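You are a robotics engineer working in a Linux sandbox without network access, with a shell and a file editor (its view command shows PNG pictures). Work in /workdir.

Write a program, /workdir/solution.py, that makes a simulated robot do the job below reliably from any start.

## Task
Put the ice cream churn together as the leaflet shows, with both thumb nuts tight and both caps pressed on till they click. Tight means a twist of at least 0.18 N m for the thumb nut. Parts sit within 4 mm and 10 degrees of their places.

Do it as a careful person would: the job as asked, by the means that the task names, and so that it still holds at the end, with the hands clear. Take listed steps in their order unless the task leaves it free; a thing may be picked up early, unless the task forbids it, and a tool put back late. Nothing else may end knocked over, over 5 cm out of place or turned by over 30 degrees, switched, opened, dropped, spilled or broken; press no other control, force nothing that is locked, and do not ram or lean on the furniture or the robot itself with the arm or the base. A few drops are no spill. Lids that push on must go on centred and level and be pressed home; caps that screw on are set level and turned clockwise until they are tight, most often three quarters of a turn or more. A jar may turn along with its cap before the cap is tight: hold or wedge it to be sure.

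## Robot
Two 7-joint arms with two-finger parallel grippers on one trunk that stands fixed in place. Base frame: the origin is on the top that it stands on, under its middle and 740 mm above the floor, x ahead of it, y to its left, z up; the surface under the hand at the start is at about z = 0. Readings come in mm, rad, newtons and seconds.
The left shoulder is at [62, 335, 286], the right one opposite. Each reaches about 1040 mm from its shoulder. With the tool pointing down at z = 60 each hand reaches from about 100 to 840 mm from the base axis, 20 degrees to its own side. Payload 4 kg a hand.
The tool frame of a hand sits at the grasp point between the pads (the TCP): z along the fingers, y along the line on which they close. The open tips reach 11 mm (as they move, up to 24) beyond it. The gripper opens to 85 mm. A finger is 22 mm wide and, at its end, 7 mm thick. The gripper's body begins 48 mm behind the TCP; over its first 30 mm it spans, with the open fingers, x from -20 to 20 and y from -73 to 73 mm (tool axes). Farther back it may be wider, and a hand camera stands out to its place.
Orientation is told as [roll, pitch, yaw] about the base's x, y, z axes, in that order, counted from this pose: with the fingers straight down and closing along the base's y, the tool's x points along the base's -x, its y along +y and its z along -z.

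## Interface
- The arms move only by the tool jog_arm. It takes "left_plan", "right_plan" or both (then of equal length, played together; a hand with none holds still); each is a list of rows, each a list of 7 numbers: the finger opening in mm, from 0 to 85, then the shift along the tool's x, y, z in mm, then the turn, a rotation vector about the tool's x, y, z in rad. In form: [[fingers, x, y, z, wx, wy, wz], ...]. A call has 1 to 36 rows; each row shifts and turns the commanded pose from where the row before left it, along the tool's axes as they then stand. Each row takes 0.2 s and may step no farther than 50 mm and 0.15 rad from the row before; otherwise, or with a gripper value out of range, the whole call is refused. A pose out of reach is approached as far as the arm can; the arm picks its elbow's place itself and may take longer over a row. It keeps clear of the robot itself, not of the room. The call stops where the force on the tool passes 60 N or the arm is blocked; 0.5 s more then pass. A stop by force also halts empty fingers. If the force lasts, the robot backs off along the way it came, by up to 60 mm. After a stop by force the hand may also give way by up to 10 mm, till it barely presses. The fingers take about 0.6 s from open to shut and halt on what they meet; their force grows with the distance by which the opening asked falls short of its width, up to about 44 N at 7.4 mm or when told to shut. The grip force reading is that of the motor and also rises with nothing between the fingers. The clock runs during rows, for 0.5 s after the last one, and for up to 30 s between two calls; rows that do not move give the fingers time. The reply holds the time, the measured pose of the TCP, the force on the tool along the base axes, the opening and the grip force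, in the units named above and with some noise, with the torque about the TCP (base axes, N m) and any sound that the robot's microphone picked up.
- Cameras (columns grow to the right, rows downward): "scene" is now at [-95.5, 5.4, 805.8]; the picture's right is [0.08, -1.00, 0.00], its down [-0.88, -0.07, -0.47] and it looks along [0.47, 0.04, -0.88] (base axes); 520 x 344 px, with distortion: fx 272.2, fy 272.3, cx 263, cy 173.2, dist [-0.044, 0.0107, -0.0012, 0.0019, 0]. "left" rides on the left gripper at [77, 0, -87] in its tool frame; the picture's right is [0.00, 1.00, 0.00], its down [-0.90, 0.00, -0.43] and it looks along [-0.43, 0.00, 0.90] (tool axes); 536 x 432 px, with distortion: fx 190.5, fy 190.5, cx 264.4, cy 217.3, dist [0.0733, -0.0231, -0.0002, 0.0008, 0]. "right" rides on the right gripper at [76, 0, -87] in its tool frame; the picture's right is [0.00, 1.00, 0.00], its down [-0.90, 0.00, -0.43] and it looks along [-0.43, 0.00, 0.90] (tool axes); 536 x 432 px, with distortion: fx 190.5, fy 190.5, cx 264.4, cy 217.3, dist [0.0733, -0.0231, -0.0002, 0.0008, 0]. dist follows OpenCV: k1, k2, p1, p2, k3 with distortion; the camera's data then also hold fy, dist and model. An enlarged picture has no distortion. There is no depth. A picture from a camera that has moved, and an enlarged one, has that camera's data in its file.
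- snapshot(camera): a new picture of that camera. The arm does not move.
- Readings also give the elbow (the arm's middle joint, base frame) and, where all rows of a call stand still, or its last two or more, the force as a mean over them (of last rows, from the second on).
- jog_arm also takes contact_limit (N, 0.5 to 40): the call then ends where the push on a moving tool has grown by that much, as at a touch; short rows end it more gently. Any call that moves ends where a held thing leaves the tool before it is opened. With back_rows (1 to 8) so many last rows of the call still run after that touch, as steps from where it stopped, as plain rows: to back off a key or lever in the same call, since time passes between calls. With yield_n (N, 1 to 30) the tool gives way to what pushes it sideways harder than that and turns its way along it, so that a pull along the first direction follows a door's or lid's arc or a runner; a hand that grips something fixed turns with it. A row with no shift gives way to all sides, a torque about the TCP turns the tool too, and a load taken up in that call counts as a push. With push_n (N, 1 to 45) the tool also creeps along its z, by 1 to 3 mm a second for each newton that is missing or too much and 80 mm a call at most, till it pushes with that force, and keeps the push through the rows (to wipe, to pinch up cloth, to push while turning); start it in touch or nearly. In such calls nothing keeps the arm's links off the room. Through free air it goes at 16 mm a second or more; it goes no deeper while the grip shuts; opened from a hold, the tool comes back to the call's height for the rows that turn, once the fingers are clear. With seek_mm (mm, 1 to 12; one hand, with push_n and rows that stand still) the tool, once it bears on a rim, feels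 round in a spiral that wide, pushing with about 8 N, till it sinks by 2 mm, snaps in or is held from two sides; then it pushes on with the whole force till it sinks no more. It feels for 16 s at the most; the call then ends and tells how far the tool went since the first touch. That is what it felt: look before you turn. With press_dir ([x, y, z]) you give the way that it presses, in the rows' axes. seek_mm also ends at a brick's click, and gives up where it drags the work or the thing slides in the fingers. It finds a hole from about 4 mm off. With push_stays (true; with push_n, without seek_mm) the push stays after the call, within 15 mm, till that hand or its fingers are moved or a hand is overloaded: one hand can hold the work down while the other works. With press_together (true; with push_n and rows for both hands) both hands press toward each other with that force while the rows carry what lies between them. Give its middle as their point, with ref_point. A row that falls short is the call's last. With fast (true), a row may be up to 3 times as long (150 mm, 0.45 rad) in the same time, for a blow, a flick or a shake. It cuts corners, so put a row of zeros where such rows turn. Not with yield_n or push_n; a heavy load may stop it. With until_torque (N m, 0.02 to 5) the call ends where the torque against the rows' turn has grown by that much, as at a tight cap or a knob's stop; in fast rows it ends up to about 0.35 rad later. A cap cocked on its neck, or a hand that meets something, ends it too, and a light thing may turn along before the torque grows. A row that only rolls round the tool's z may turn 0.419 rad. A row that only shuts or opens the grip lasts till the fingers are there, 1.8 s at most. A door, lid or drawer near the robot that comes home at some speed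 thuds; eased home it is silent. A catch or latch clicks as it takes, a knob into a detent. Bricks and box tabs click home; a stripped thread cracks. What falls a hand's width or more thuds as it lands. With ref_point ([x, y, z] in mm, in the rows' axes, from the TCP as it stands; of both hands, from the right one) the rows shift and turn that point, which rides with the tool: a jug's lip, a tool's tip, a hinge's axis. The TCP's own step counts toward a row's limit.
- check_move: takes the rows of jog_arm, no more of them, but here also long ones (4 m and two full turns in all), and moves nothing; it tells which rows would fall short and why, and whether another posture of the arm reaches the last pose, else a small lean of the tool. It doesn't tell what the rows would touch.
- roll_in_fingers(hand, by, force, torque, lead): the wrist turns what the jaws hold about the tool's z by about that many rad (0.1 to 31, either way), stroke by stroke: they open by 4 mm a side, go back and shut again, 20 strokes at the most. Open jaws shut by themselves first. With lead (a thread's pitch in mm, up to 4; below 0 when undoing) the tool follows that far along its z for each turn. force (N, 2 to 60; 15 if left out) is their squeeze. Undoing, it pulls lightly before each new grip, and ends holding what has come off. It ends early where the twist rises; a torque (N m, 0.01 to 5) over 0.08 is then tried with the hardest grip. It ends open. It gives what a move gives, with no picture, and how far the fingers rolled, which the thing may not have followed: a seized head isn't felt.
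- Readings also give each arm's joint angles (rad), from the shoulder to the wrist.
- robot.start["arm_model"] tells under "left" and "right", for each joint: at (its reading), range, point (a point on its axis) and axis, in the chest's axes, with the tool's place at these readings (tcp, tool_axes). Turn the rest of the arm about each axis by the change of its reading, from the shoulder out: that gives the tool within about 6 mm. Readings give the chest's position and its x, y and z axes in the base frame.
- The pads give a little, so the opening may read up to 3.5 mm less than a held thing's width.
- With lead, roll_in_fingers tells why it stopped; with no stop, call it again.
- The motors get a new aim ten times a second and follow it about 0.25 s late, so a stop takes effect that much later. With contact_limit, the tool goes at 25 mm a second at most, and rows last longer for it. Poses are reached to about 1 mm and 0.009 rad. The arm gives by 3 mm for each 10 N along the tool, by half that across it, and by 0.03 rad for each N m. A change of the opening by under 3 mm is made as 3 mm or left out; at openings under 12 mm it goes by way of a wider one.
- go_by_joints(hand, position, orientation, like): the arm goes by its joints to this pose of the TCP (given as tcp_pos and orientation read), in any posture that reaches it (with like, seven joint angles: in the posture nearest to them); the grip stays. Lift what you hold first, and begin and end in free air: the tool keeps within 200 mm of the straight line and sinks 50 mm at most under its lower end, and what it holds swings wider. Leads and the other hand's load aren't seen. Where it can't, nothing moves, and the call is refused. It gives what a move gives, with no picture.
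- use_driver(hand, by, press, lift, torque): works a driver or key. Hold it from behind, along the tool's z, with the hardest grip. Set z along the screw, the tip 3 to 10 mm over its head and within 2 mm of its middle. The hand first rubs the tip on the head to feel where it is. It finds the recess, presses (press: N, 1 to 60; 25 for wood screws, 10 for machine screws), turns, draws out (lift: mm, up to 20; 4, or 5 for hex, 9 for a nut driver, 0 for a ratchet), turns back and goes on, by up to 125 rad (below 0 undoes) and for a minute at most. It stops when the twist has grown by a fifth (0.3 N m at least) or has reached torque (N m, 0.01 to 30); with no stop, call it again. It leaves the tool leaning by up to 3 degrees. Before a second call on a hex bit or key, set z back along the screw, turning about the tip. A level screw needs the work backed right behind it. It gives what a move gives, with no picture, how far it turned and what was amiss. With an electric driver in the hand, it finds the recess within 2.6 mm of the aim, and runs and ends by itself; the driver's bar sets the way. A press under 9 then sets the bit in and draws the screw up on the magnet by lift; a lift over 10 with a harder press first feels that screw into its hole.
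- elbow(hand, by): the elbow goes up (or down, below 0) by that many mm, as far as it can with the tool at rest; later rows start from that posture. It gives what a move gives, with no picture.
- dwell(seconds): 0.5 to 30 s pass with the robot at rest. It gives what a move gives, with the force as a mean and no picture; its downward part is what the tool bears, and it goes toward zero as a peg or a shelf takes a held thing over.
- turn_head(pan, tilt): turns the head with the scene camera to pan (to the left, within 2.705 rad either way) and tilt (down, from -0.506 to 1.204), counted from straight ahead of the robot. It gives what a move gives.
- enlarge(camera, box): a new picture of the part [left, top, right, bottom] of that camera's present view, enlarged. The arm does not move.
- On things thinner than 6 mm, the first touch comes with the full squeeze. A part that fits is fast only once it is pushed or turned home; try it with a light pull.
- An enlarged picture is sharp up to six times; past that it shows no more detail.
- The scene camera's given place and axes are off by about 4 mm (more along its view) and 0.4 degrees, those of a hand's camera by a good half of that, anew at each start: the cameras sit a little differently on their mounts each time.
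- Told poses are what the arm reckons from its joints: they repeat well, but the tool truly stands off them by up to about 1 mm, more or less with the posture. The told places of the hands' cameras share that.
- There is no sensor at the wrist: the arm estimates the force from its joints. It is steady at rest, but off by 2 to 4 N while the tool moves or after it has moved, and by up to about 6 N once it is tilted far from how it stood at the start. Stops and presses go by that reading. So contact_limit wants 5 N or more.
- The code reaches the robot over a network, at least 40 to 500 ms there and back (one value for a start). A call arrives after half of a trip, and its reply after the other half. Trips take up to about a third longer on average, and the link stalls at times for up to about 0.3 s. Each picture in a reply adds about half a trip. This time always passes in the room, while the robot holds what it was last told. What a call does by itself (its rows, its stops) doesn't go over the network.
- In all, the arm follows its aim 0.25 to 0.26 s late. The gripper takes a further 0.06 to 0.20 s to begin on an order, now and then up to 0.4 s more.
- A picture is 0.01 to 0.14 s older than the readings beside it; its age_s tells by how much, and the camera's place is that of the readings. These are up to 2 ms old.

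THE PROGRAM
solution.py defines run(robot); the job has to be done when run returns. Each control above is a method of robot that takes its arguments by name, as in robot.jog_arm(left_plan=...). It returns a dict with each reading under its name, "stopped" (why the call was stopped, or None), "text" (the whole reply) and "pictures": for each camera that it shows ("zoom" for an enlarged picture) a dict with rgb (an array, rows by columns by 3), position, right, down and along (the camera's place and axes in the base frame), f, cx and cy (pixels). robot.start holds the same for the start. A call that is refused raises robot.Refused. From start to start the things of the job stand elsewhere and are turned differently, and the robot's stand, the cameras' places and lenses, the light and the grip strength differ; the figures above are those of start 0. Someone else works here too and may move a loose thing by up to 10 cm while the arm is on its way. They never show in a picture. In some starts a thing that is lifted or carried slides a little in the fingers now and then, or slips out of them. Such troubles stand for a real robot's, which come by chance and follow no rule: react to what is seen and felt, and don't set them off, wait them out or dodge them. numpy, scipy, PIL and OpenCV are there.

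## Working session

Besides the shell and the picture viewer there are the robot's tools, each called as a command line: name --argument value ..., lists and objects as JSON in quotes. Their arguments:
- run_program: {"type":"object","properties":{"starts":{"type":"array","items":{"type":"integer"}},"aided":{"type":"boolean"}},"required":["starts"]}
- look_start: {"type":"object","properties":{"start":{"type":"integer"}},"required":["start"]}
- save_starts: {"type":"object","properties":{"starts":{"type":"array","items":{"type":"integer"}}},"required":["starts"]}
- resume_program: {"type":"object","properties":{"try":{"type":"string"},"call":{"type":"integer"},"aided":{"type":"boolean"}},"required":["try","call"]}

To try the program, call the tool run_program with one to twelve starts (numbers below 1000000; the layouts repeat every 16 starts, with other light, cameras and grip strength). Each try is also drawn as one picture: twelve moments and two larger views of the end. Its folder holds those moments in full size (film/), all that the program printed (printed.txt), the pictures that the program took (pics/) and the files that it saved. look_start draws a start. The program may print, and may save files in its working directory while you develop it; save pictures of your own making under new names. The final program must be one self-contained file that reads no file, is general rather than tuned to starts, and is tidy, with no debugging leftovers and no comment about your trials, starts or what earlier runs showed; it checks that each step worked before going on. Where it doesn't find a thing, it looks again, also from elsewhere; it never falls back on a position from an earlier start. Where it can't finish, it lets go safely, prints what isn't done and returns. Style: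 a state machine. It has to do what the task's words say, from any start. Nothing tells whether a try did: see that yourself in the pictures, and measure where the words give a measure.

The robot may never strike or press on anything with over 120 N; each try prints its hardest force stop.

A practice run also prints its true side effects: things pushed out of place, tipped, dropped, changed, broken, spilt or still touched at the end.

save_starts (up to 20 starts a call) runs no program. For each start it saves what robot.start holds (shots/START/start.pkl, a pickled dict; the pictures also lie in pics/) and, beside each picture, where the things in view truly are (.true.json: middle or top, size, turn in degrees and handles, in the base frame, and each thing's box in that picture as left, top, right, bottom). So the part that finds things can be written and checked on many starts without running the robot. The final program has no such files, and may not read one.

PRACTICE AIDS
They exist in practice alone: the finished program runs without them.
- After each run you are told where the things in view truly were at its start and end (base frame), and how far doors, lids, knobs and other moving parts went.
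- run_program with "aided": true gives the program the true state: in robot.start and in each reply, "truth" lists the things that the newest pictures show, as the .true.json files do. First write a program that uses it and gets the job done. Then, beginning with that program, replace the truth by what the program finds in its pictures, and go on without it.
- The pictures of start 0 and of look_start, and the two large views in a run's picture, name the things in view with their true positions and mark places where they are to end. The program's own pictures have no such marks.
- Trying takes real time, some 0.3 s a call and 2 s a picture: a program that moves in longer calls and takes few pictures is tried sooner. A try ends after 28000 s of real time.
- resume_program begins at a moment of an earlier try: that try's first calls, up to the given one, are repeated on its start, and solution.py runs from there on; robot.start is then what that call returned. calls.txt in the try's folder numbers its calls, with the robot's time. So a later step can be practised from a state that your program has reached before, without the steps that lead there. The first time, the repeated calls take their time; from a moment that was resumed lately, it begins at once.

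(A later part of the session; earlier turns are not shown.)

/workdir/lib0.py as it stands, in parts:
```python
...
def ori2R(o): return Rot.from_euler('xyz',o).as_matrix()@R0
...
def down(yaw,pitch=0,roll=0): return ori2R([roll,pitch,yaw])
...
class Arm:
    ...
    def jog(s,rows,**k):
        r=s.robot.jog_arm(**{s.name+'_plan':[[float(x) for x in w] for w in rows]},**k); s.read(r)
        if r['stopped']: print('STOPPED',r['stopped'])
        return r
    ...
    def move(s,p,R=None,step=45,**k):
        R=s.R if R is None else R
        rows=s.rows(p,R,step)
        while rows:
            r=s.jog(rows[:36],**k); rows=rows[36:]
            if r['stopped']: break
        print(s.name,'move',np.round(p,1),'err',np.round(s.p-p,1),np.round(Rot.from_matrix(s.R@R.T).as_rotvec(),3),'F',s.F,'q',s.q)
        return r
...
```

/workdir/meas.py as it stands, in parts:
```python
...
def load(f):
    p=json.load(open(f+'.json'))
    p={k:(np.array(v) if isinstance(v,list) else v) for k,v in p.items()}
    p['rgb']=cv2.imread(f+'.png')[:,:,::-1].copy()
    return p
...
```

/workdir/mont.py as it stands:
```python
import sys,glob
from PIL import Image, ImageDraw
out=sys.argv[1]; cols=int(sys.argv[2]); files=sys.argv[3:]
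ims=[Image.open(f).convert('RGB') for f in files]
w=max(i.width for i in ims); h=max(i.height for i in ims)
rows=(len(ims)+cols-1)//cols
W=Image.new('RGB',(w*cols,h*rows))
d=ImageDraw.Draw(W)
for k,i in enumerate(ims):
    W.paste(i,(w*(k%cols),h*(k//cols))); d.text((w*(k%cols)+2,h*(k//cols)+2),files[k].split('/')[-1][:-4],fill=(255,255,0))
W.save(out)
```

run_program --starts '[3]'

```text
start 3: the program ran to its end; ended at 38 s after 47 calls; force stops 0; side effects: none; picture: runs/010_start3/film.png
truly, at the start (base frame, mm): churn tub middle [241.0, 134.0, 81.0], turned -52.0 degrees; cream can middle [390.0, -98.0, 53.0], turned -22.0 degrees; dasher shaft middle [81.0, -152.0, 83.0], turned 45.0 degrees; can lid middle [297.0, -201.0, 13.0], turned -50.0 degrees; wooden scraper middle [198.0, -269.0, 51.0], turned 45.0 degrees; wooden scraper middle [156.0, -226.0, 51.0], turned 45.0 degrees; bridge bar middle [555.0, 436.0, 5.0], turned 41.0 degrees; bearing collar middle [491.0, 69.0, 4.0], turned 101.0 degrees; crank arm middle [548.0, 228.0, 37.0], turned -164.0 degrees; crank grip middle [577.0, 367.0, 25.0], turned -104.0 degrees; thumb nut middle [475.0, 164.0, 8.0], turned -171.0 degrees; thumb nut middle [668.0, 156.0, 8.0], turned -114.0 degrees; shaft cap middle [380.0, 49.0, 9.0], turned -81.0 degrees; grip cap middle [298.0, 259.0, 8.0], turned -68.0 degrees; leaflet middle [417.0, 507.0, 133.0], turned 43.0 degrees
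truly, at the end (base frame, mm): churn tub middle [241.0, 134.0, 81.0], turned -52.0 degrees; cream can middle [390.0, -98.0, 53.0], turned -22.0 degrees; dasher shaft middle [81.0, -152.0, 83.0], turned 45.0 degrees; can lid middle [297.0, -201.0, 13.0], turned -50.0 degrees; wooden scraper middle [198.0, -269.0, 51.0], turned 45.0 degrees; wooden scraper middle [156.0, -226.0, 51.0], turned 45.0 degrees; bridge bar middle [555.0, 436.0, 5.0], turned 41.0 degrees; bearing collar middle [491.0, 69.0, 4.0], turned 101.0 degrees; crank arm middle [548.0, 228.0, 37.0], turned -164.0 degrees; crank grip middle [577.0, 367.0, 25.0], turned -104.0 degrees; thumb nut middle [475.0, 164.0, 8.0], turned -171.0 degrees; thumb nut middle [668.0, 156.0, 8.0], turned -114.0 degrees; shaft cap middle [380.0, 49.0, 9.0], turned -81.0 degrees; grip cap middle [298.0, 259.0, 8.0], turned -68.0 degrees; leaflet middle [417.0, 507.0, 133.0], turned 43.0 degrees
0. ] 22.6
[0, 0, 0.5, 0, 0, 0] 1 [-0.3  0.3 -1.4] [0.0, 0.0, 0.0] [0.7 1.4 0. ] 23.4
[0, 0, 0, 0.003, 0, 0] 1 [-0.3  0.3 -1.4] [0.0, 0.0, 0.0] [0.8 1.4 0. ] 24.2
[0, 0, 0, 0.003, 0, 0] 1 [-0.3  0.6 -1.3] [-0.007, -0.002, 0.0] [ 0.9  1.8 -0.4] 25.1
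[0, 0, 0, 0.003, 0, 0] 1 [-0.3  0.4 -1.4] [-0.008, -0.002, 0.0] [ 0.9  1.8 -0.4] 25.9
t 16.779943227767944
{'stopped': None, 'text': 'right hand would fall short: row 1, 2 (row 1: joint 4 at its end (1 is at the shoulder); short by 28.0 mm and 0.0 rad; no clear posture reaches the last pose from here; it does with the tool turned by [-0.244, 0.087, 0.0] rad about the base axes)', 'right hand would fall short': 'row 1, 2 (row 1: joint 4 at its end (1 is at the shoulder); short by 28.0 mm and 0.0 rad; no clear posture reaches the last pose from here; it does with the tool turned by [-0.244, 0.087, 0.0] rad about the base axes)', 'pictures': {}}
{'stopped': None, 'text': 'every row is in reach', 'every row is in reach': '', 'pictures': {}}
{'stopped': None, 'text': "right hand would fall short: row 1 (row 1: the arm would meet the robot's body; short by 86.0 mm and 0.0 rad; no clear posture reaches the last pose from here)", 'right hand would fall short': "row 1 (row 1: the arm would meet the robot's body; short by 86.0 mm and 0.0 rad; no clear posture reaches the last pose from here)", 'pictures': {}}
clock: 30.5
left_tcp_pos: [515.7, 490.8, 300.5]
left_orientation: [0.0, -0.002, 0.0]
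left_wrist_force: [0.1, -0.3, 0.2]
left_wrist_torque: [0.02, 0.0, 0.0]
left_finger_gap: 85.3
left_gripper_force: 0.1
left_joint angles: [0.04, 0.461, 0.618, 1.351, -0.264, 1.412, -2.573]
left_elbow: [250.1, 329.0, 661.0]
right_tcp_pos: [399.8, -200.3, 300.5]
right_orientation: [0.004, -0.002, -1.499]
right_wrist_force: [1.4, 0.5, -0.3]
right_wrist_torque: [-0.14, 0.13, 0.07]
right_finger_gap: 85.3
right_gripper_force: 0.1
right_joint angles: [0.642, 0.147, 0.326, 1.728, -0.047, 1.272, 1.337]
right_elbow: [113.8, -296.9, 702.1]
chest position: [-0.1, 0.1, 285.8]
chest axes: [[1.0, 0.0, 0.0], [0.0, 1.0, 0.0], [0.0, 0.0, 1.0]]
head pan, tilt: [0.035, 1.094] 2.511397361755371
right move [330 -60 150] err [-0.7  0.4  0.2] [ 0.002  0.005 -0.001] F [ 1.9  2.2 -0.6] q [ 0.902  0.377  0.159  1.96  -0.086  0.813  0.946]
85.3 0.0
snap 0.5903608798980713
zoom 0.5430138111114502
50.0 0.1
snap 0.5539369583129883
zoom 0.508753776550293
25.2 0.0
snap 0.5789151191711426
zoom 0.5173277854919434
0.0 17.5
snap 0.7501006126403809
zoom 0.48984599113464355
```

```bash
cd /workdir; R=$(ls -d runs/* | tail -1); cat $R/printed.txt; python3 mont.py pics/m.png 4 $(ls $R/pics/*.png | tail -8)
```

```text
right move [420 -60 300] err [0.5 0.1 0.2] [0.002 0.    0.   ] F [-0.6  1.1 -0.5] q [ 0.592  0.353 -0.068  1.449  0.021  1.34   2.482]
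clock: 1.0
left_tcp_pos: [515.7, 490.8, 300.6]
left_orientation: [0.0, -0.002, 0.0]
left_wrist_force: [0.0, 0.0, 0.1]
left_wrist_torque: [-0.02, -0.01, -0.01]
left_finger_gap: 85.3
left_gripper_force: 0.1
left_joint angles: [0.04, 0.461, 0.618, 1.351, -0.264, 1.41, -2.573]
left_elbow: [250.2, 329.1, 660.9]
right_tcp_pos: [420.5, -59.9, 300.2]
right_orientation: [0.002, 0.0, 0.0]
right_wrist_force: [-0.6, 1.1, -0.5]
right_wrist_torque: [-0.15, -0.21, 0.02]
right_finger_gap: 85.3
right_gripper_force: 0.1
right_joint angles: [0.592, 0.353, -0.068, 1.449, 0.021, 1.34, 2.482]
right_elbow: [182.9, -254.0, 681.1]
right joints allow a turn about the tool's z of: [6.283, -0.698]
chest position: [-0.1, 0.1, 285.8]
chest axes: [[1.0, 0.0, 0.0], [0.0, 1.0, 0.0], [0.0, 0.0, 1.0]]
head pan, tilt: [0.035, 1.094]
['stopped', 'text', 'clock', 'left_tcp_pos', 'left_orientation', 'left_wrist_force', 'left_wrist_torque', 'left_finger_gap', 'left_gripper_force', 'left_joint angles', 'left_elbow', 'right_tcp_pos', 'right_orientation', 'right_wrist_force', 'right_wrist_torque', 'right_finger_gap', 'right_gripper_force', 'right_joint angles', 'right_elbow', "right joints allow a turn about the tool's z of", 'chest position', 'chest axes', 'head pan, tilt', 'pictures']
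[0, 0, 0, 0, 0, 0] 1 [-0.2  0.3 -0.1] [0.0, 0.0, 0.0] [-0.7  1.2 -0.3] 1.9
[0, 0, 0, 0, 0, 0] 1 [-0.2  0.3  0. ] [0.0, 0.0, 0.0] [-0.7  1.2 -0.4] 2.7
[0, 0, 0, 0, 0, 0] 3 [-0.2  0.3  0. ] [0.0, 0.0, 0.0] [-0.6  1.2 -0.3] 4.0
[0.3, 0, 0, 0, 0, 0] 1 [-0.2  0.3  0. ] [0.0, 0.0, 0.0] [-0.7  1.2 -0.3] 4.8
[0.3, 0, 0, 0, 0, 0] 1 [-1.4  0.3 -0.2] [0.0, 0.0, 0.0] [-0.4  1.6 -0.5] 5.7
[0.3, 0, 0, 0, 0, 0] 1 [-1.3  0.3 -0.1] [0.0, 0.0, 0.0] [-0.4  1.6 -0.6] 6.5
[0.3, 0, 0, 0, 0, 0] 1 [-1.3  0.3 -0.2] [0.0, 0.0, 0.0] [-0.4  1.6 -0.5] 7.4
[0.3, 0, 0, 0, 0, 0] 1 [-2.5  0.1 -0.4] [0.0, 0.0, 0.0] [ 0.   1.8 -0.7] 8.2
[0.3, 0, 0, 0, 0, 0] 1 [-2.4  0.1 -0.3] [0.0, 0.0, 0.0] [-0.1  1.8 -0.7] 9.0
[-0.3, 0, 0, 0, 0, 0] 1 [-2.4  0.1 -0.3] [0.0, 0.0, 0.0] [ 0.   1.8 -0.8] 9.9
[-0.3, 0, 0, 0, 0, 0] 1 [-2.4  0.1 -0.3] [0.0, 0.0, 0.0] [-0.1  1.7 -0.7] 10.7
[-0.3, 0, 0, 0, 0, 0] 1 [-0.9  0.2 -0.3] [0.0, 0.0, 0.0] [ 0.   1.7 -1.1] 11.6
[-0.3, 0, 0, 0, 0, 0] 1 [-1.   0.2 -0.3] [0.0, 0.0, 0.0] [ 0.   1.8 -1.1] 12.4
[-0.3, 0, 0, 0, 0, 0] 1 [-1.1  0.2 -0.3] [0.0, 0.0, 0.0] [-0.1  1.8 -1.1] 13.3
[-0.3, 0, 0, 0, 0, 0] 1 [-0.3  0.1 -0.1] [0.0, 0.0, 0.0] [-0.6  2.4 -0.2] 14.1
[0, 0.5, 0, 0, 0, 0] 1 [-0.4  0.2 -0.2] [0.0, 0.0, 0.0] [-0.7  2.3 -0.3] 15.0
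[0, 0.5, 0, 0, 0, 0] 1 [-0.2  1.4 -0.1] [0.0, 0.0, 0.0] [-0.2  1.8  0.1] 15.8
[0, 0.5, 0, 0, 0, 0] 1 [-0.1  1.3 -0.2] [0.0, 0.0, 0.0] [-0.1  1.7  0.1] 16.7
[0, 0.5, 0, 0, 0, 0] 1 [-0.4  2.4 -0.1] [0.0, 0.0, 0.0] [ 0.4  1.4 -0.4] 17.5
[0, -0.5, 0, 0, 0, 0] 1 [-0.3  2.3 -0.2] [0.0, 0.0, 0.0] [ 0.3  1.4 -0.4] 18.4
[0, -0.5, 0, 0, 0, 0] 1 [-0.4  0.9 -0.2] [0.0, 0.0, 0.0] [ 0.7  1.3 -0.5] 19.2
[0, -0.5, 0, 0, 0, 0] 1 [-0.4  0.9 -0.2] [0.0, 0.0, 0.0] [ 0.7  1.3 -0.6] 20.0
[0, -0.5, 0, 0, 0, 0] 1 [-0.2  0.  -0.5] [0.0, 0.0, 0.0] [ 0.9  1.4 -0.4] 20.9
[0, 0, 0.5, 0, 0, 0] 1 [-0.2  0.1 -0.5] [0.0, 0.0, 0.0] [ 0.9  1.3 -0.4] 21.7
[0, 0, 0.5, 0, 0, 0] 1 [-0.3  0.2 -1.4] [0.0, 0.0, 0.0] [0.7 1.4 0. ] 22.6
[0, 0, 0.5, 0, 0, 0] 1 [-0.3  0.3 -1.4] [0.0, 0.0, 0.0] [0.7 1.4 0. ] 23.4
[0, 0, 0, 0.003, 0, 0] 1 [-0.3  0.3 -1.4] [0.0, 0.0, 0.0] [0.8 1.4 0. ] 24.2
[0, 0, 0, 0.003, 0, 0] 1 [-0.3  0.6 -1.3] [-0.007, -0.002, 0.0] [ 0.9  1.8 -0.4] 25.1
[0, 0, 0, 0.003, 0, 0] 1 [-0.3  0.4 -1.4] [-0.008, -0.002, 0.0] [ 0.9  1.8 -0.4] 25.9
t 16.779943227767944
{'stopped': None, 'text': 'right hand would fall short: row 1, 2 (row 1: joint 4 at its end (1 is at the shoulder); short by 28.0 mm and 0.0 rad; no clear posture reaches the last pose from here; it does with the tool turned by [-0.244, 0.087, 0.0] rad about the base axes)', 'right hand would fall short': 'row 1, 2 (row 1: joint 4 at its end (1 is at the shoulder); short by 28.0 mm and 0.0 rad; no clear posture reaches the last pose from here; it does with the tool turned by [-0.244, 0.087, 0.0] rad about the base axes)', 'pictures': {}}
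{'stopped': None, 'text': 'every row is in reach', 'every row is in reach': '', 'pictures': {}}
{'stopped': None, 'text': "right hand would fall short: row 1 (row 1: the arm would meet the robot's body; short by 86.0 mm and 0.0 rad; no clear posture reaches the last pose from here)", 'right hand would fall short': "row 1 (row 1: the arm would meet the robot's body; short by 86.0 mm and 0.0 rad; no clear posture reaches the last pose from here)", 'pictures': {}}
clock: 30.5
left_tcp_pos: [515.7, 490.8, 300.5]
left_orientation: [0.0, -0.002, 0.0]
left_wrist_force: [0.1, -0.3, 0.2]
left_wrist_torque: [0.02, 0.0, 0.0]
left_finger_gap: 85.3
left_gripper_force: 0.1
left_joint angles: [0.04, 0.461, 0.618, 1.351, -0.264, 1.412, -2.573]
left_elbow: [250.1, 329.0, 661.0]
right_tcp_pos: [399.8, -200.3, 300.5]
right_orientation: [0.004, -0.002, -1.499]
right_wrist_force: [1.4, 0.5, -0.3]
right_wrist_torque: [-0.14, 0.13, 0.07]
right_finger_gap: 85.3
right_gripper_force: 0.1
right_joint angles: [0.642, 0.147, 0.326, 1.728, -0.047, 1.272, 1.337]
right_elbow: [113.8, -296.9, 702.1]
chest position: [-0.1, 0.1, 285.8]
chest axes: [[1.0, 0.0, 0.0], [0.0, 1.0, 0.0], [0.0, 0.0, 1.0]]
head pan, tilt: [0.035, 1.094] 2.511397361755371
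right move [330 -60 150] err [-0.7  0.4  0.2] [ 0.002  0.005 -0.001] F [ 1.9  2.2 -0.6] q [ 0.902  0.377  0.159  1.96  -0.086  0.813  0.946]
85.3 0.0
snap 0.5903608798980713
zoom 0.5430138111114502
50.0 0.1
snap 0.5539369583129883
zoom 0.508753776550293
25.2 0.0
snap 0.5789151191711426
zoom 0.5173277854919434
0.0 17.5
snap 0.7501006126403809
zoom 0.48984599113464355
```

View /workdir/pics/m.png

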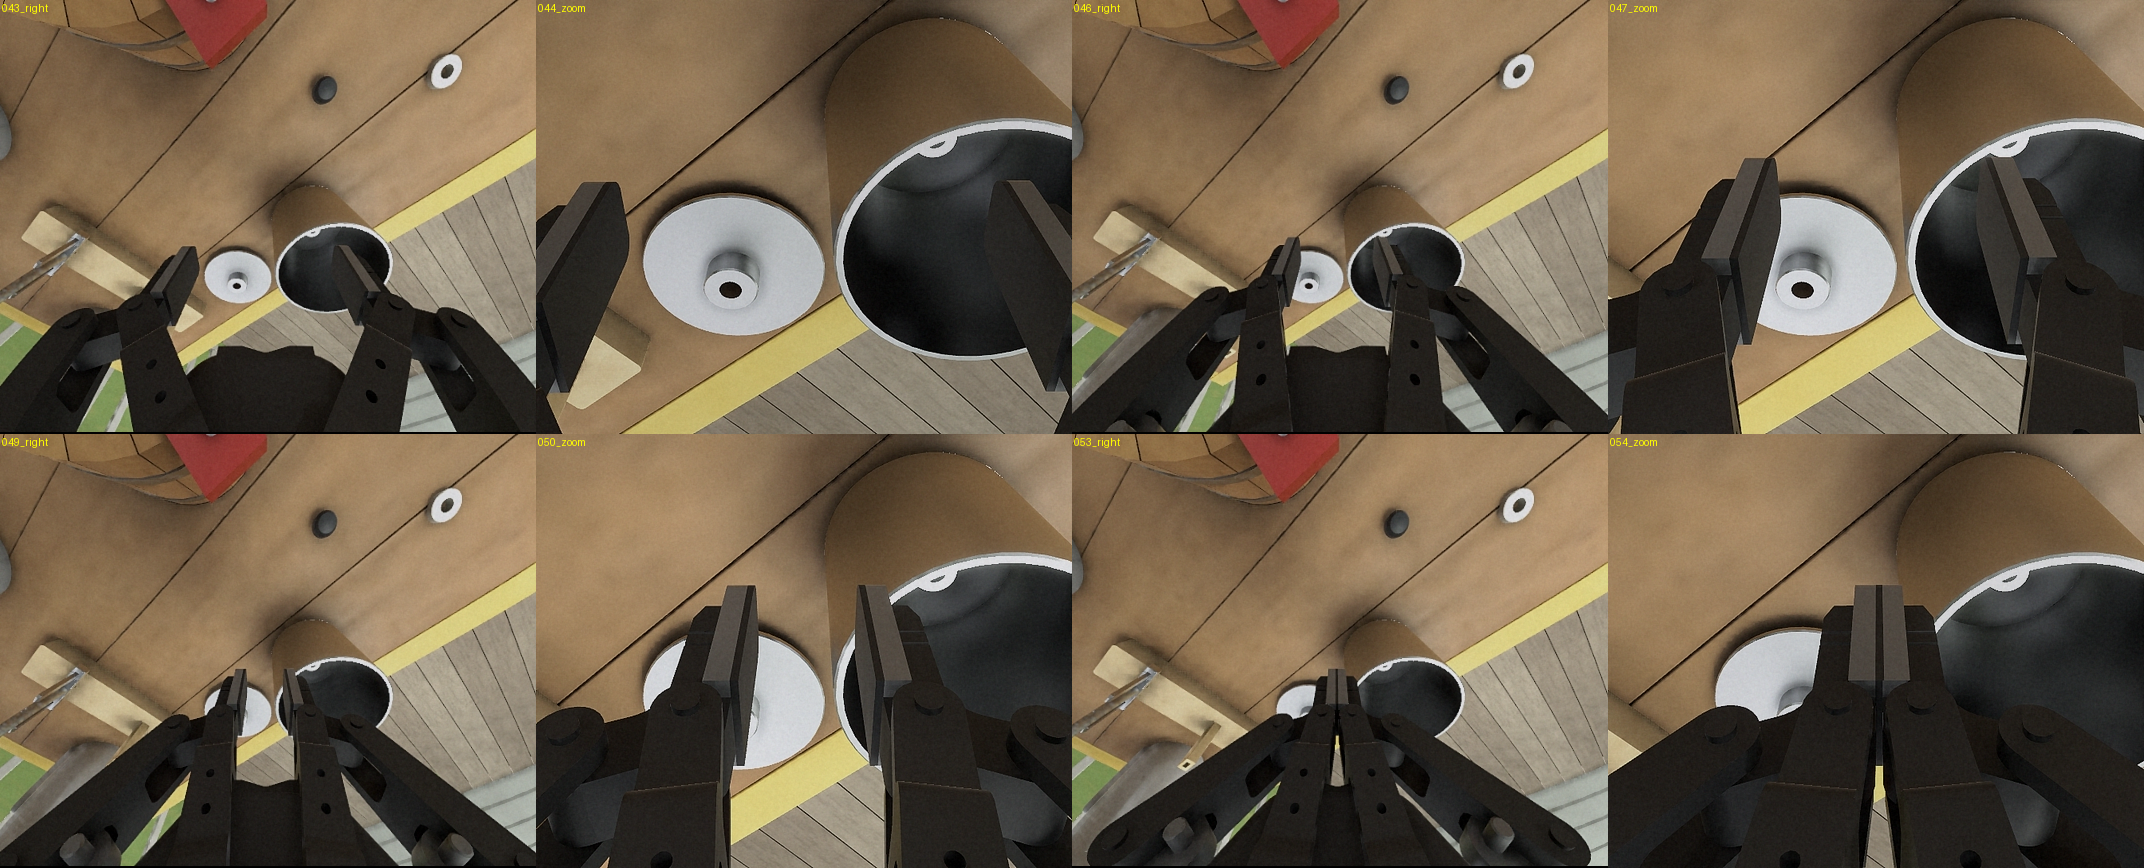

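```bash
cd /workdir; python3 - <<'E'
import pickle,numpy as np
from lib0 import *
for s in range(0,16,2):
    r=pickle.load(open(f'shots/{s}/start.pkl','rb'))
    for h in ('left','right'):
        p=r['pictures'][h]; R=ori2R(r[h+'_orientation'])
        print(s,h,np.round(R.T@(p['position']-r[h+'_tcp_pos']),1),np.round(R.T@p['right'],4),np.round(R.T@p['along'],4),p['f'],p['cx'],p['cy'],p['dist'],p['rgb'].shape, r['pictures']['scene']['rgb'].shape)
E
cat > ex.py <<'E'
import time
def run(robot):
    a=Arm(robot,'left'); b=Arm(robot,'right')
    Rt=down(-1.0)
    pc=np.array([420,-60,300.])
    r=b.move(pc,Rt)
    rng=np.random.default_rng(0)
    def st(d,n=1,**k):
        nonlocal pc
        d=np.array(d,float); pc=pc+d*n
        r=b.jog([[85,*(Rt.T@d),0,0,0]]*n,**k); print(np.round(d,1),n,np.round(b.p-pc,1),np.round(Rot.from_matrix(b.R@Rt.T).as_rotvec()*1000,0),b.F,r['clock'])
    for i in range(10): st([0,0,-2])
    print('contact')
    for i in range(6): st([0,0,-2],contact_limit=6)
    print('zero rows')
    for i in range(4): st([0,0,0],2)
    print('big')
    for i in range(8): st(rng.normal(0,15,3),2)
    print('1.2')
    for i in range(12):
        v=rng.normal(0,1,3); st(v/np.linalg.norm(v)*1.2)
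    print('long slow')
    for i in range(4): st([0,0,-1],10)
    for i in range(4): st([0,0,1],10,contact_limit=6)
    print('updown')
    for i in range(8):
        r=b.jog([[85,0,0,-3,0,0,0],[85,0,0,3,0,0,0]]); print(np.round(b.p-pc,1),np.round(Rot.from_matrix(b.R@Rt.T).as_rotvec()*1000,0))
E
cat lib0.py ex.py > solution.py
```

```text
0 left [ 76.3  -0.4 -87.2] [9.0e-04 1.0e+00 1.6e-03] [-0.4312 -0.0011  0.9023] 190.5 264.4 217.3 [ 0.0733 -0.0231 -0.0002  0.0008  0.    ] (432, 536, 3) (344, 520, 3)
0 right [ 76.4   0.2 -87.1] [0.0012 1.     0.0017] [-0.4312 -0.0011  0.9022] 190.5 264.4 217.3 [ 0.0733 -0.0231 -0.0002  0.0008  0.    ] (432, 536, 3) (344, 520, 3)
2 left [ 75.8   0.8 -87.2] [-1.8e-03  1.0e+00 -8.0e-04] [-0.4316  0.      0.902 ] 190.5 264.4 217.3 [ 0.0733 -0.0231 -0.0002  0.0008  0.    ] (432, 536, 3) (344, 520, 3)
2 right [ 75.5  -0.2 -87.2] [-1.5e-03  1.0e+00 -4.0e-04] [-4.311e-01 -3.000e-04  9.023e-01] 190.5 264.4 217.3 [ 0.0733 -0.0231 -0.0002  0.0008  0.    ] (432, 536, 3) (344, 520, 3)
4 left [ 76.3   0.4 -87.2] [-2.0e-04  1.0e+00 -1.6e-03] [-0.4299  0.0013  0.9029] 190.5 264.4 217.3 [ 0.0733 -0.0231 -0.0002  0.0008  0.    ] (432, 536, 3) (344, 520, 3)
4 right [ 75.2  -0.  -87. ] [-1.e-03  1.e+00 -4.e-04] [-4.298e-01 -1.000e-04  9.029e-01] 190.5 264.4 217.3 [ 0.0733 -0.0231 -0.0002  0.0008  0.    ] (432, 536, 3) (344, 520, 3)
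6 left [ 74.9   0.9 -87.8] [-0.0017  1.     -0.0018] [-4.303e-01  9.000e-04  9.026e-01] 190.5 264.4 217.3 [ 0.0733 -0.0231 -0.0002  0.0008  0.    ] (432, 536, 3) (344, 520, 3)
6 right [ 75.9  -0.7 -87. ] [-0.0013  1.     -0.0017] [-0.4297  0.001   0.903 ] 190.5 264.4 217.3 [ 0.0733 -0.0231 -0.0002  0.0008  0.    ] (432, 536, 3) (344, 520, 3)
8 left [ 75.4  -0.3 -87.3] [4.e-04 1.e+00 3.e-04] [-4.303e-01 -1.000e-04  9.027e-01] 190.5 264.4 217.3 [ 0.0733 -0.0231 -0.0002  0.0008  0.    ] (432, 536, 3) (344, 520, 3)
8 right [ 76.    0.2 -87.1] [8.e-04 1.e+00 8.e-04] [-4.297e-01 -5.000e-04  9.030e-01] 190.5 264.4 217.3 [ 0.0733 -0.0231 -0.0002  0.0008  0.    ] (432, 536, 3) (344, 520, 3)
10 left [ 76.5   0.1 -87.2] [ 4.0e-04  1.0e+00 -1.2e-03] [-0.4314  0.0012  0.9022] 190.5 264.4 217.3 [ 0.0733 -0.0231 -0.0002  0.0008  0.    ] (432, 536, 3) (344, 520, 3)
10 right [ 75.    0.1 -87. ] [-9.e-04  1.e+00 -9.e-04] [-4.316e-01  4.000e-04  9.021e-01] 190.5 264.4 217.3 [ 0.0733 -0.0231 -0.0002  0.0008  0.    ] (432, 536, 3) (344, 520, 3)
12 left [ 75.9  -0.6 -87.6] [ 5.e-04  1.e+00 -1.e-04] [-4.306e-01  4.000e-04  9.026e-01] 190.5 264.4 217.3 [ 0.0733 -0.0231 -0.0002  0.0008  0.    ] (432, 536, 3) (344, 520, 3)
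12 right [ 75.5   0.7 -86.7] [ 0.001   1.     -0.0015] [-0.4315  0.0018  0.9022] 190.5 264.4 217.3 [ 0.0733 -0.0231 -0.0002  0.0008  0.    ] (432, 536, 3) (344, 520, 3)
14 left [ 75.5   0.7 -87.2] [-9.e-04  1.e+00  9.e-04] [-0.4307 -0.0012  0.9025] 190.5 264.4 217.3 [ 0.0733 -0.0231 -0.0002  0.0008  0.    ] (432, 536, 3) (344, 520, 3)
14 right [ 75.7  -0.6 -87.3] [-7.e-04  1.e+00  9.e-04] [-0.4311 -0.0012  0.9024] 190.5 264.4 217.3 [ 0.0733 -0.0231 -0.0002  0.0008  0.    ] (432, 536, 3) (344, 520, 3)
```

run_program --starts '[3]'

```text
start 3: the program ran to its end; ended at 69 s after 57 calls; force stops 0; side effects: none; picture: runs/011_start3/film.png
truly, at the start (base frame, mm): churn tub middle [241.0, 134.0, 81.0], turned -52.0 degrees; cream can middle [390.0, -98.0, 53.0], turned -22.0 degrees; dasher shaft middle [81.0, -152.0, 83.0], turned 45.0 degrees; can lid middle [297.0, -201.0, 13.0], turned -50.0 degrees; wooden scraper middle [198.0, -269.0, 51.0], turned 45.0 degrees; wooden scraper middle [156.0, -226.0, 51.0], turned 45.0 degrees; bridge bar middle [555.0, 436.0, 5.0], turned 41.0 degrees; bearing collar middle [491.0, 69.0, 4.0], turned 101.0 degrees; crank arm middle [548.0, 228.0, 37.0], turned -164.0 degrees; crank grip middle [577.0, 367.0, 25.0], turned -104.0 degrees; thumb nut middle [475.0, 164.0, 8.0], turned -171.0 degrees; thumb nut middle [668.0, 156.0, 8.0], turned -114.0 degrees; shaft cap middle [380.0, 49.0, 9.0], turned -81.0 degrees; grip cap middle [298.0, 259.0, 8.0], turned -68.0 degrees; leaflet middle [417.0, 507.0, 133.0], turned 43.0 degrees
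truly, at the end (base frame, mm): churn tub middle [241.0, 134.0, 81.0], turned -52.0 degrees; cream can middle [390.0, -98.0, 53.0], turned -22.0 degrees; dasher shaft middle [81.0, -152.0, 83.0], turned 45.0 degrees; can lid middle [297.0, -201.0, 13.0], turned -50.0 degrees; wooden scraper middle [198.0, -269.0, 51.0], turned 45.0 degrees; wooden scraper middle [156.0, -226.0, 51.0], turned 45.0 degrees; bridge bar middle [555.0, 436.0, 5.0], turned 41.0 degrees; bearing collar middle [491.0, 69.0, 4.0], turned 101.0 degrees; crank arm middle [548.0, 228.0, 37.0], turned -164.0 degrees; crank grip middle [577.0, 367.0, 25.0], turned -104.0 degrees; thumb nut middle [475.0, 164.0, 8.0], turned -171.0 degrees; thumb nut middle [668.0, 156.0, 8.0], turned -114.0 degrees; shaft cap middle [380.0, 49.0, 9.0], turned -81.0 degrees; grip cap middle [298.0, 259.0, 8.0], turned -68.0 degrees; leaflet middle [417.0, 507.0, 133.0], turned 43.0 degrees
[-0.3  0.9  0.8] 14.8
[ 0.  0. -2.] 1 [0.2 0.3 0.6] [1. 3. 5.] [0.  1.1 1.1] 15.6
zero rows
[0. 0. 0.] 2 [0.2 0.3 0.6] [1. 3. 5.] [0.1 1.1 1.2] 16.7
[0. 0. 0.] 2 [0.2 0.3 0.6] [1. 3. 5.] [0.1 1.2 1.1] 17.7
[0. 0. 0.] 2 [0.2 0.3 0.6] [1. 3. 5.] [0.1 1.2 1.1] 18.8
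[0. 0. 0.] 2 [0.2 0.3 0.6] [1. 3. 5.] [0.1 1.2 1.1] 19.8
big
[ 1.9 -2.   9.6] 2 [-0.1  0.1  0.8] [2. 1. 5.] [-0.7  0.3  0.1] 20.9
[ 1.6 -8.   5.4] 2 [-0.2  0.   1.1] [3. 2. 5.] [ 0.5  1.4 -0.8] 21.9
[ 19.6  14.2 -10.6] 2 [-0.3  0.   0.2] [1. 3. 5.] [ 0.6  1.7 -1.4] 23.7
[-19.   -9.3   0.6] 2 [0.4 0.3 0.5] [1. 3. 5.] [ 0.7  1.1 -1.2] 25.5
[-34.9  -3.3 -18.7] 2 [-0.2  0.3 -0. ] [ 1. -5.  2.] [0.2 1.2 0.2] 26.6
[-11.   -8.2  -4.7] 2 [0.  0.9 0.7] [-0. -4.  3.] [ 2.4  1.  -1.2] 27.6
[ 6.2 15.6 -1.9] 2 [-0.1  1.2 -0.2] [-1. -2.  3.] [-0.2  1.  -1.1] 28.6
[ 20.5 -10.    5.3] 2 [-0.  -0.2 -0.3] [0. 0. 1.] [ 0.2  1.7 -1.2] 29.7
1.2
[ 0.9  0.1 -0.8] 1 [-0.1  0.6  0.2] [-1. -3.  3.] [ 0.8  0.8 -0.7] 30.5
[-1.1 -0.5  0.3] 1 [-0.1  0.1  0.1] [ 0. -4.  3.] [ 1.7  0.5 -0.9] 31.3
[-1.2 -0.2 -0.2] 1 [0.1 0.4 0.2] [-1. -3.  3.] [ 1.4  1.2 -0.6] 32.2
[1.  0.4 0.6] 1 [ 0.2 -0.2  0.7] [ 0. -4.  3.] [ 0.3  0.5 -1.2] 33.0
[-0.8 -0.2  0.9] 1 [-0.1  0.   0.5] [ 0. -4.  3.] [ 0.3  1.  -0.8] 33.9
[ 0.7 -0.6  0.7] 1 [ 0.3  0.6 -0.3] [-1. -3.  3.] [ 0.7  0.3 -0.3] 34.7
[1.  0.6 0.2] 1 [0.5 0.2 0.9] [ 0. -4.  3.] [ 0.7  0.4 -0.5] 35.6
[-0.2  0.7  1. ] 1 [0.4 0.4 0.5] [ 0. -4.  3.] [ 1.   0.3 -0.4] 36.5
[1.  0.7 0.2] 1 [ 0.4 -0.3  0.3] [-1. -3.  3.] [ 0.7  0.7 -0.5] 37.4
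[-1.1 -0.   0.6] 1 [0.5 0.8 0.6] [ 0. -4.  3.] [ 1.4  0.6 -0.5] 38.2
[-1.1  0.3  0.4] 1 [0.5 0.5 0.1] [-1. -3.  3.] [ 2.   0.3 -0.4] 39.1
[ 0.5 -0.9 -0.5] 1 [0.  0.3 0.8] [-1. -3.  3.] [ 1.8  0.6 -0.6] 40.1
long slow
[ 0.  0. -1.] 10 [0.8 0.5 0.3] [-1. -3.  3.] [0.8 0.9 0.1] 42.7
[ 0.  0. -1.] 10 [-0.1  0.2  0.2] [-1. -3.  3.] [0.9 0.1 0.3] 45.3
[ 0.  0. -1.] 10 [0.3 0.7 0.1] [-1. -3.  3.] [ 0.3 -0.2 -0.5] 48.0
[ 0.  0. -1.] 10 [ 0.2  0.3 -0.1] [-1. -3.  3.] [ 0.9  0.2 -0.3] 50.6
[0. 0. 1.] 10 [0.8 0.3 0.2] [ 0. -4.  3.] [-0.2 -0.1  0.1] 53.2
[0. 0. 1.] 10 [0.3 0.5 0.6] [ 0. -4.  3.] [ 0.2  0.6 -0.4] 55.9
[0. 0. 1.] 10 [0.3 0.4 0.5] [ 0. -4.  3.] [ 0.2  1.1 -0.4] 58.5
[0. 0. 1.] 10 [0.6 0.3 0.2] [ 0. -4.  3.] [ 0.8  1.5 -1.2] 61.1
updown
[0.5 0.3 0.2] [-1. -3.  3.]
[0.5 0.3 0.3] [-1. -3.  3.]
[0.6 0.4 0.1] [-1. -3.  3.]
[ 0.4  0.3 -0.3] [-1. -3.  3.]
[0.4 0.4 0.2] [-1. -3.  2.]
[0.5 0.4 0.4] [-1. -3.  4.]
[0.5 0.4 0.3] [-1. -3.  4.]
[0.6 0.5 0.4] [-1. -3.  2.]
```

```bash
cd /workdir; R=$(ls -d runs/* | tail -1); cat $R/printed.txt
```

```text
right move [420. -60. 300.] err [0.5 0.3 0.4] [0.002 0.004 0.002] F [ 0.5  0.6 -1.1] q [ 0.707  0.349  0.098  1.45  -0.037  1.346  1.538]
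[ 0.  0. -2.] 1 [0.1 0.2 0. ] [1. 3. 5.] [ 0.8  0.3 -0.5] 3.0
[ 0.  0. -2.] 1 [0.3 0.2 0.8] [1. 3. 5.] [ 0.6  0.8 -0.7] 3.9
[ 0.  0. -2.] 1 [0.1 0.1 0.2] [1. 3. 5.] [ 0.1  1.  -0.8] 4.7
[ 0.  0. -2.] 1 [0.  0.1 0. ] [1. 3. 5.] [ 0.1  1.6 -0.4] 5.6
[ 0.  0. -2.] 1 [0.4 0.4 0.7] [1. 3. 5.] [ 0.1  1.6 -0.1] 6.4
[ 0.  0. -2.] 1 [0.2 0.2 0.1] [1. 3. 5.] [ 0.6  1.2 -0.5] 7.3
[ 0.  0. -2.] 1 [0.1 0.  0.2] [1. 3. 5.] [ 1.1  1.  -0.6] 8.1
[ 0.  0. -2.] 1 [0.1 0.1 0. ] [1. 3. 5.] [ 0.7  1.  -0.6] 8.9
[ 0.  0. -2.] 1 [0.3 0.  0.7] [1. 3. 5.] [ 0.9  1.2 -0.4] 9.8
[ 0.  0. -2.] 1 [0.1 0.2 0.3] [1. 3. 5.] [ 1.3  1.5 -0.5] 10.6
contact
[ 0.  0. -2.] 1 [0.1 0.1 0.4] [1. 3. 5.] [ 0.7  1.7 -0.9] 11.4
[ 0.  0. -2.] 1 [0.1 0.2 0.3] [1. 3. 5.] [ 1.   1.9 -0.6] 12.2
[ 0.  0. -2.] 1 [0.2 0.1 0.2] [1. 3. 5.] [0.6 1.4 0. ] 13.1
[ 0.  0. -2.] 1 [0.1 0.1 0. ] [1. 3. 5.] [0.  1.2 0.4] 13.9
[ 0.  0. -2.] 1 [ 0.   0.  -0.3] [1. 3. 5.] [-0.3  0.9  0.8] 14.8
[ 0.  0. -2.] 1 [0.2 0.3 0.6] [1. 3. 5.] [0.  1.1 1.1] 15.6
zero rows
[0. 0. 0.] 2 [0.2 0.3 0.6] [1. 3. 5.] [0.1 1.1 1.2] 16.7
[0. 0. 0.] 2 [0.2 0.3 0.6] [1. 3. 5.] [0.1 1.2 1.1] 17.7
[0. 0. 0.] 2 [0.2 0.3 0.6] [1. 3. 5.] [0.1 1.2 1.1] 18.8
[0. 0. 0.] 2 [0.2 0.3 0.6] [1. 3. 5.] [0.1 1.2 1.1] 19.8
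big
[ 1.9 -2.   9.6] 2 [-0.1  0.1  0.8] [2. 1. 5.] [-0.7  0.3  0.1] 20.9
[ 1.6 -8.   5.4] 2 [-0.2  0.   1.1] [3. 2. 5.] [ 0.5  1.4 -0.8] 21.9
[ 19.6  14.2 -10.6] 2 [-0.3  0.   0.2] [1. 3. 5.] [ 0.6  1.7 -1.4] 23.7
[-19.   -9.3   0.6] 2 [0.4 0.3 0.5] [1. 3. 5.] [ 0.7  1.1 -1.2] 25.5
[-34.9  -3.3 -18.7] 2 [-0.2  0.3 -0. ] [ 1. -5.  2.] [0.2 1.2 0.2] 26.6
[-11.   -8.2  -4.7] 2 [0.  0.9 0.7] [-0. -4.  3.] [ 2.4  1.  -1.2] 27.6
[ 6.2 15.6 -1.9] 2 [-0.1  1.2 -0.2] [-1. -2.  3.] [-0.2  1.  -1.1] 28.6
[ 20.5 -10.    5.3] 2 [-0.  -0.2 -0.3] [0. 0. 1.] [ 0.2  1.7 -1.2] 29.7
1.2
[ 0.9  0.1 -0.8] 1 [-0.1  0.6  0.2] [-1. -3.  3.] [ 0.8  0.8 -0.7] 30.5
[-1.1 -0.5  0.3] 1 [-0.1  0.1  0.1] [ 0. -4.  3.] [ 1.7  0.5 -0.9] 31.3
[-1.2 -0.2 -0.2] 1 [0.1 0.4 0.2] [-1. -3.  3.] [ 1.4  1.2 -0.6] 32.2
[1.  0.4 0.6] 1 [ 0.2 -0.2  0.7] [ 0. -4.  3.] [ 0.3  0.5 -1.2] 33.0
[-0.8 -0.2  0.9] 1 [-0.1  0.   0.5] [ 0. -4.  3.] [ 0.3  1.  -0.8] 33.9
[ 0.7 -0.6  0.7] 1 [ 0.3  0.6 -0.3] [-1. -3.  3.] [ 0.7  0.3 -0.3] 34.7
[1.  0.6 0.2] 1 [0.5 0.2 0.9] [ 0. -4.  3.] [ 0.7  0.4 -0.5] 35.6
[-0.2  0.7  1. ] 1 [0.4 0.4 0.5] [ 0. -4.  3.] [ 1.   0.3 -0.4] 36.5
[1.  0.7 0.2] 1 [ 0.4 -0.3  0.3] [-1. -3.  3.] [ 0.7  0.7 -0.5] 37.4
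[-1.1 -0.   0.6] 1 [0.5 0.8 0.6] [ 0. -4.  3.] [ 1.4  0.6 -0.5] 38.2
[-1.1  0.3  0.4] 1 [0.5 0.5 0.1] [-1. -3.  3.] [ 2.   0.3 -0.4] 39.1
[ 0.5 -0.9 -0.5] 1 [0.  0.3 0.8] [-1. -3.  3.] [ 1.8  0.6 -0.6] 40.1
long slow
[ 0.  0. -1.] 10 [0.8 0.5 0.3] [-1. -3.  3.] [0.8 0.9 0.1] 42.7
[ 0.  0. -1.] 10 [-0.1  0.2  0.2] [-1. -3.  3.] [0.9 0.1 0.3] 45.3
[ 0.  0. -1.] 10 [0.3 0.7 0.1] [-1. -3.  3.] [ 0.3 -0.2 -0.5] 48.0
[ 0.  0. -1.] 10 [ 0.2  0.3 -0.1] [-1. -3.  3.] [ 0.9  0.2 -0.3] 50.6
[0. 0. 1.] 10 [0.8 0.3 0.2] [ 0. -4.  3.] [-0.2 -0.1  0.1] 53.2
[0. 0. 1.] 10 [0.3 0.5 0.6] [ 0. -4.  3.] [ 0.2  0.6 -0.4] 55.9
[0. 0. 1.] 10 [0.3 0.4 0.5] [ 0. -4.  3.] [ 0.2  1.1 -0.4] 58.5
[0. 0. 1.] 10 [0.6 0.3 0.2] [ 0. -4.  3.] [ 0.8  1.5 -1.2] 61.1
updown
[0.5 0.3 0.2] [-1. -3.  3.]
[0.5 0.3 0.3] [-1. -3.  3.]
[0.6 0.4 0.1] [-1. -3.  3.]
[ 0.4  0.3 -0.3] [-1. -3.  3.]
[0.4 0.4 0.2] [-1. -3.  2.]
[0.5 0.4 0.4] [-1. -3.  4.]
[0.5 0.4 0.3] [-1. -3.  4.]
[0.6 0.5 0.4] [-1. -3.  2.]
```

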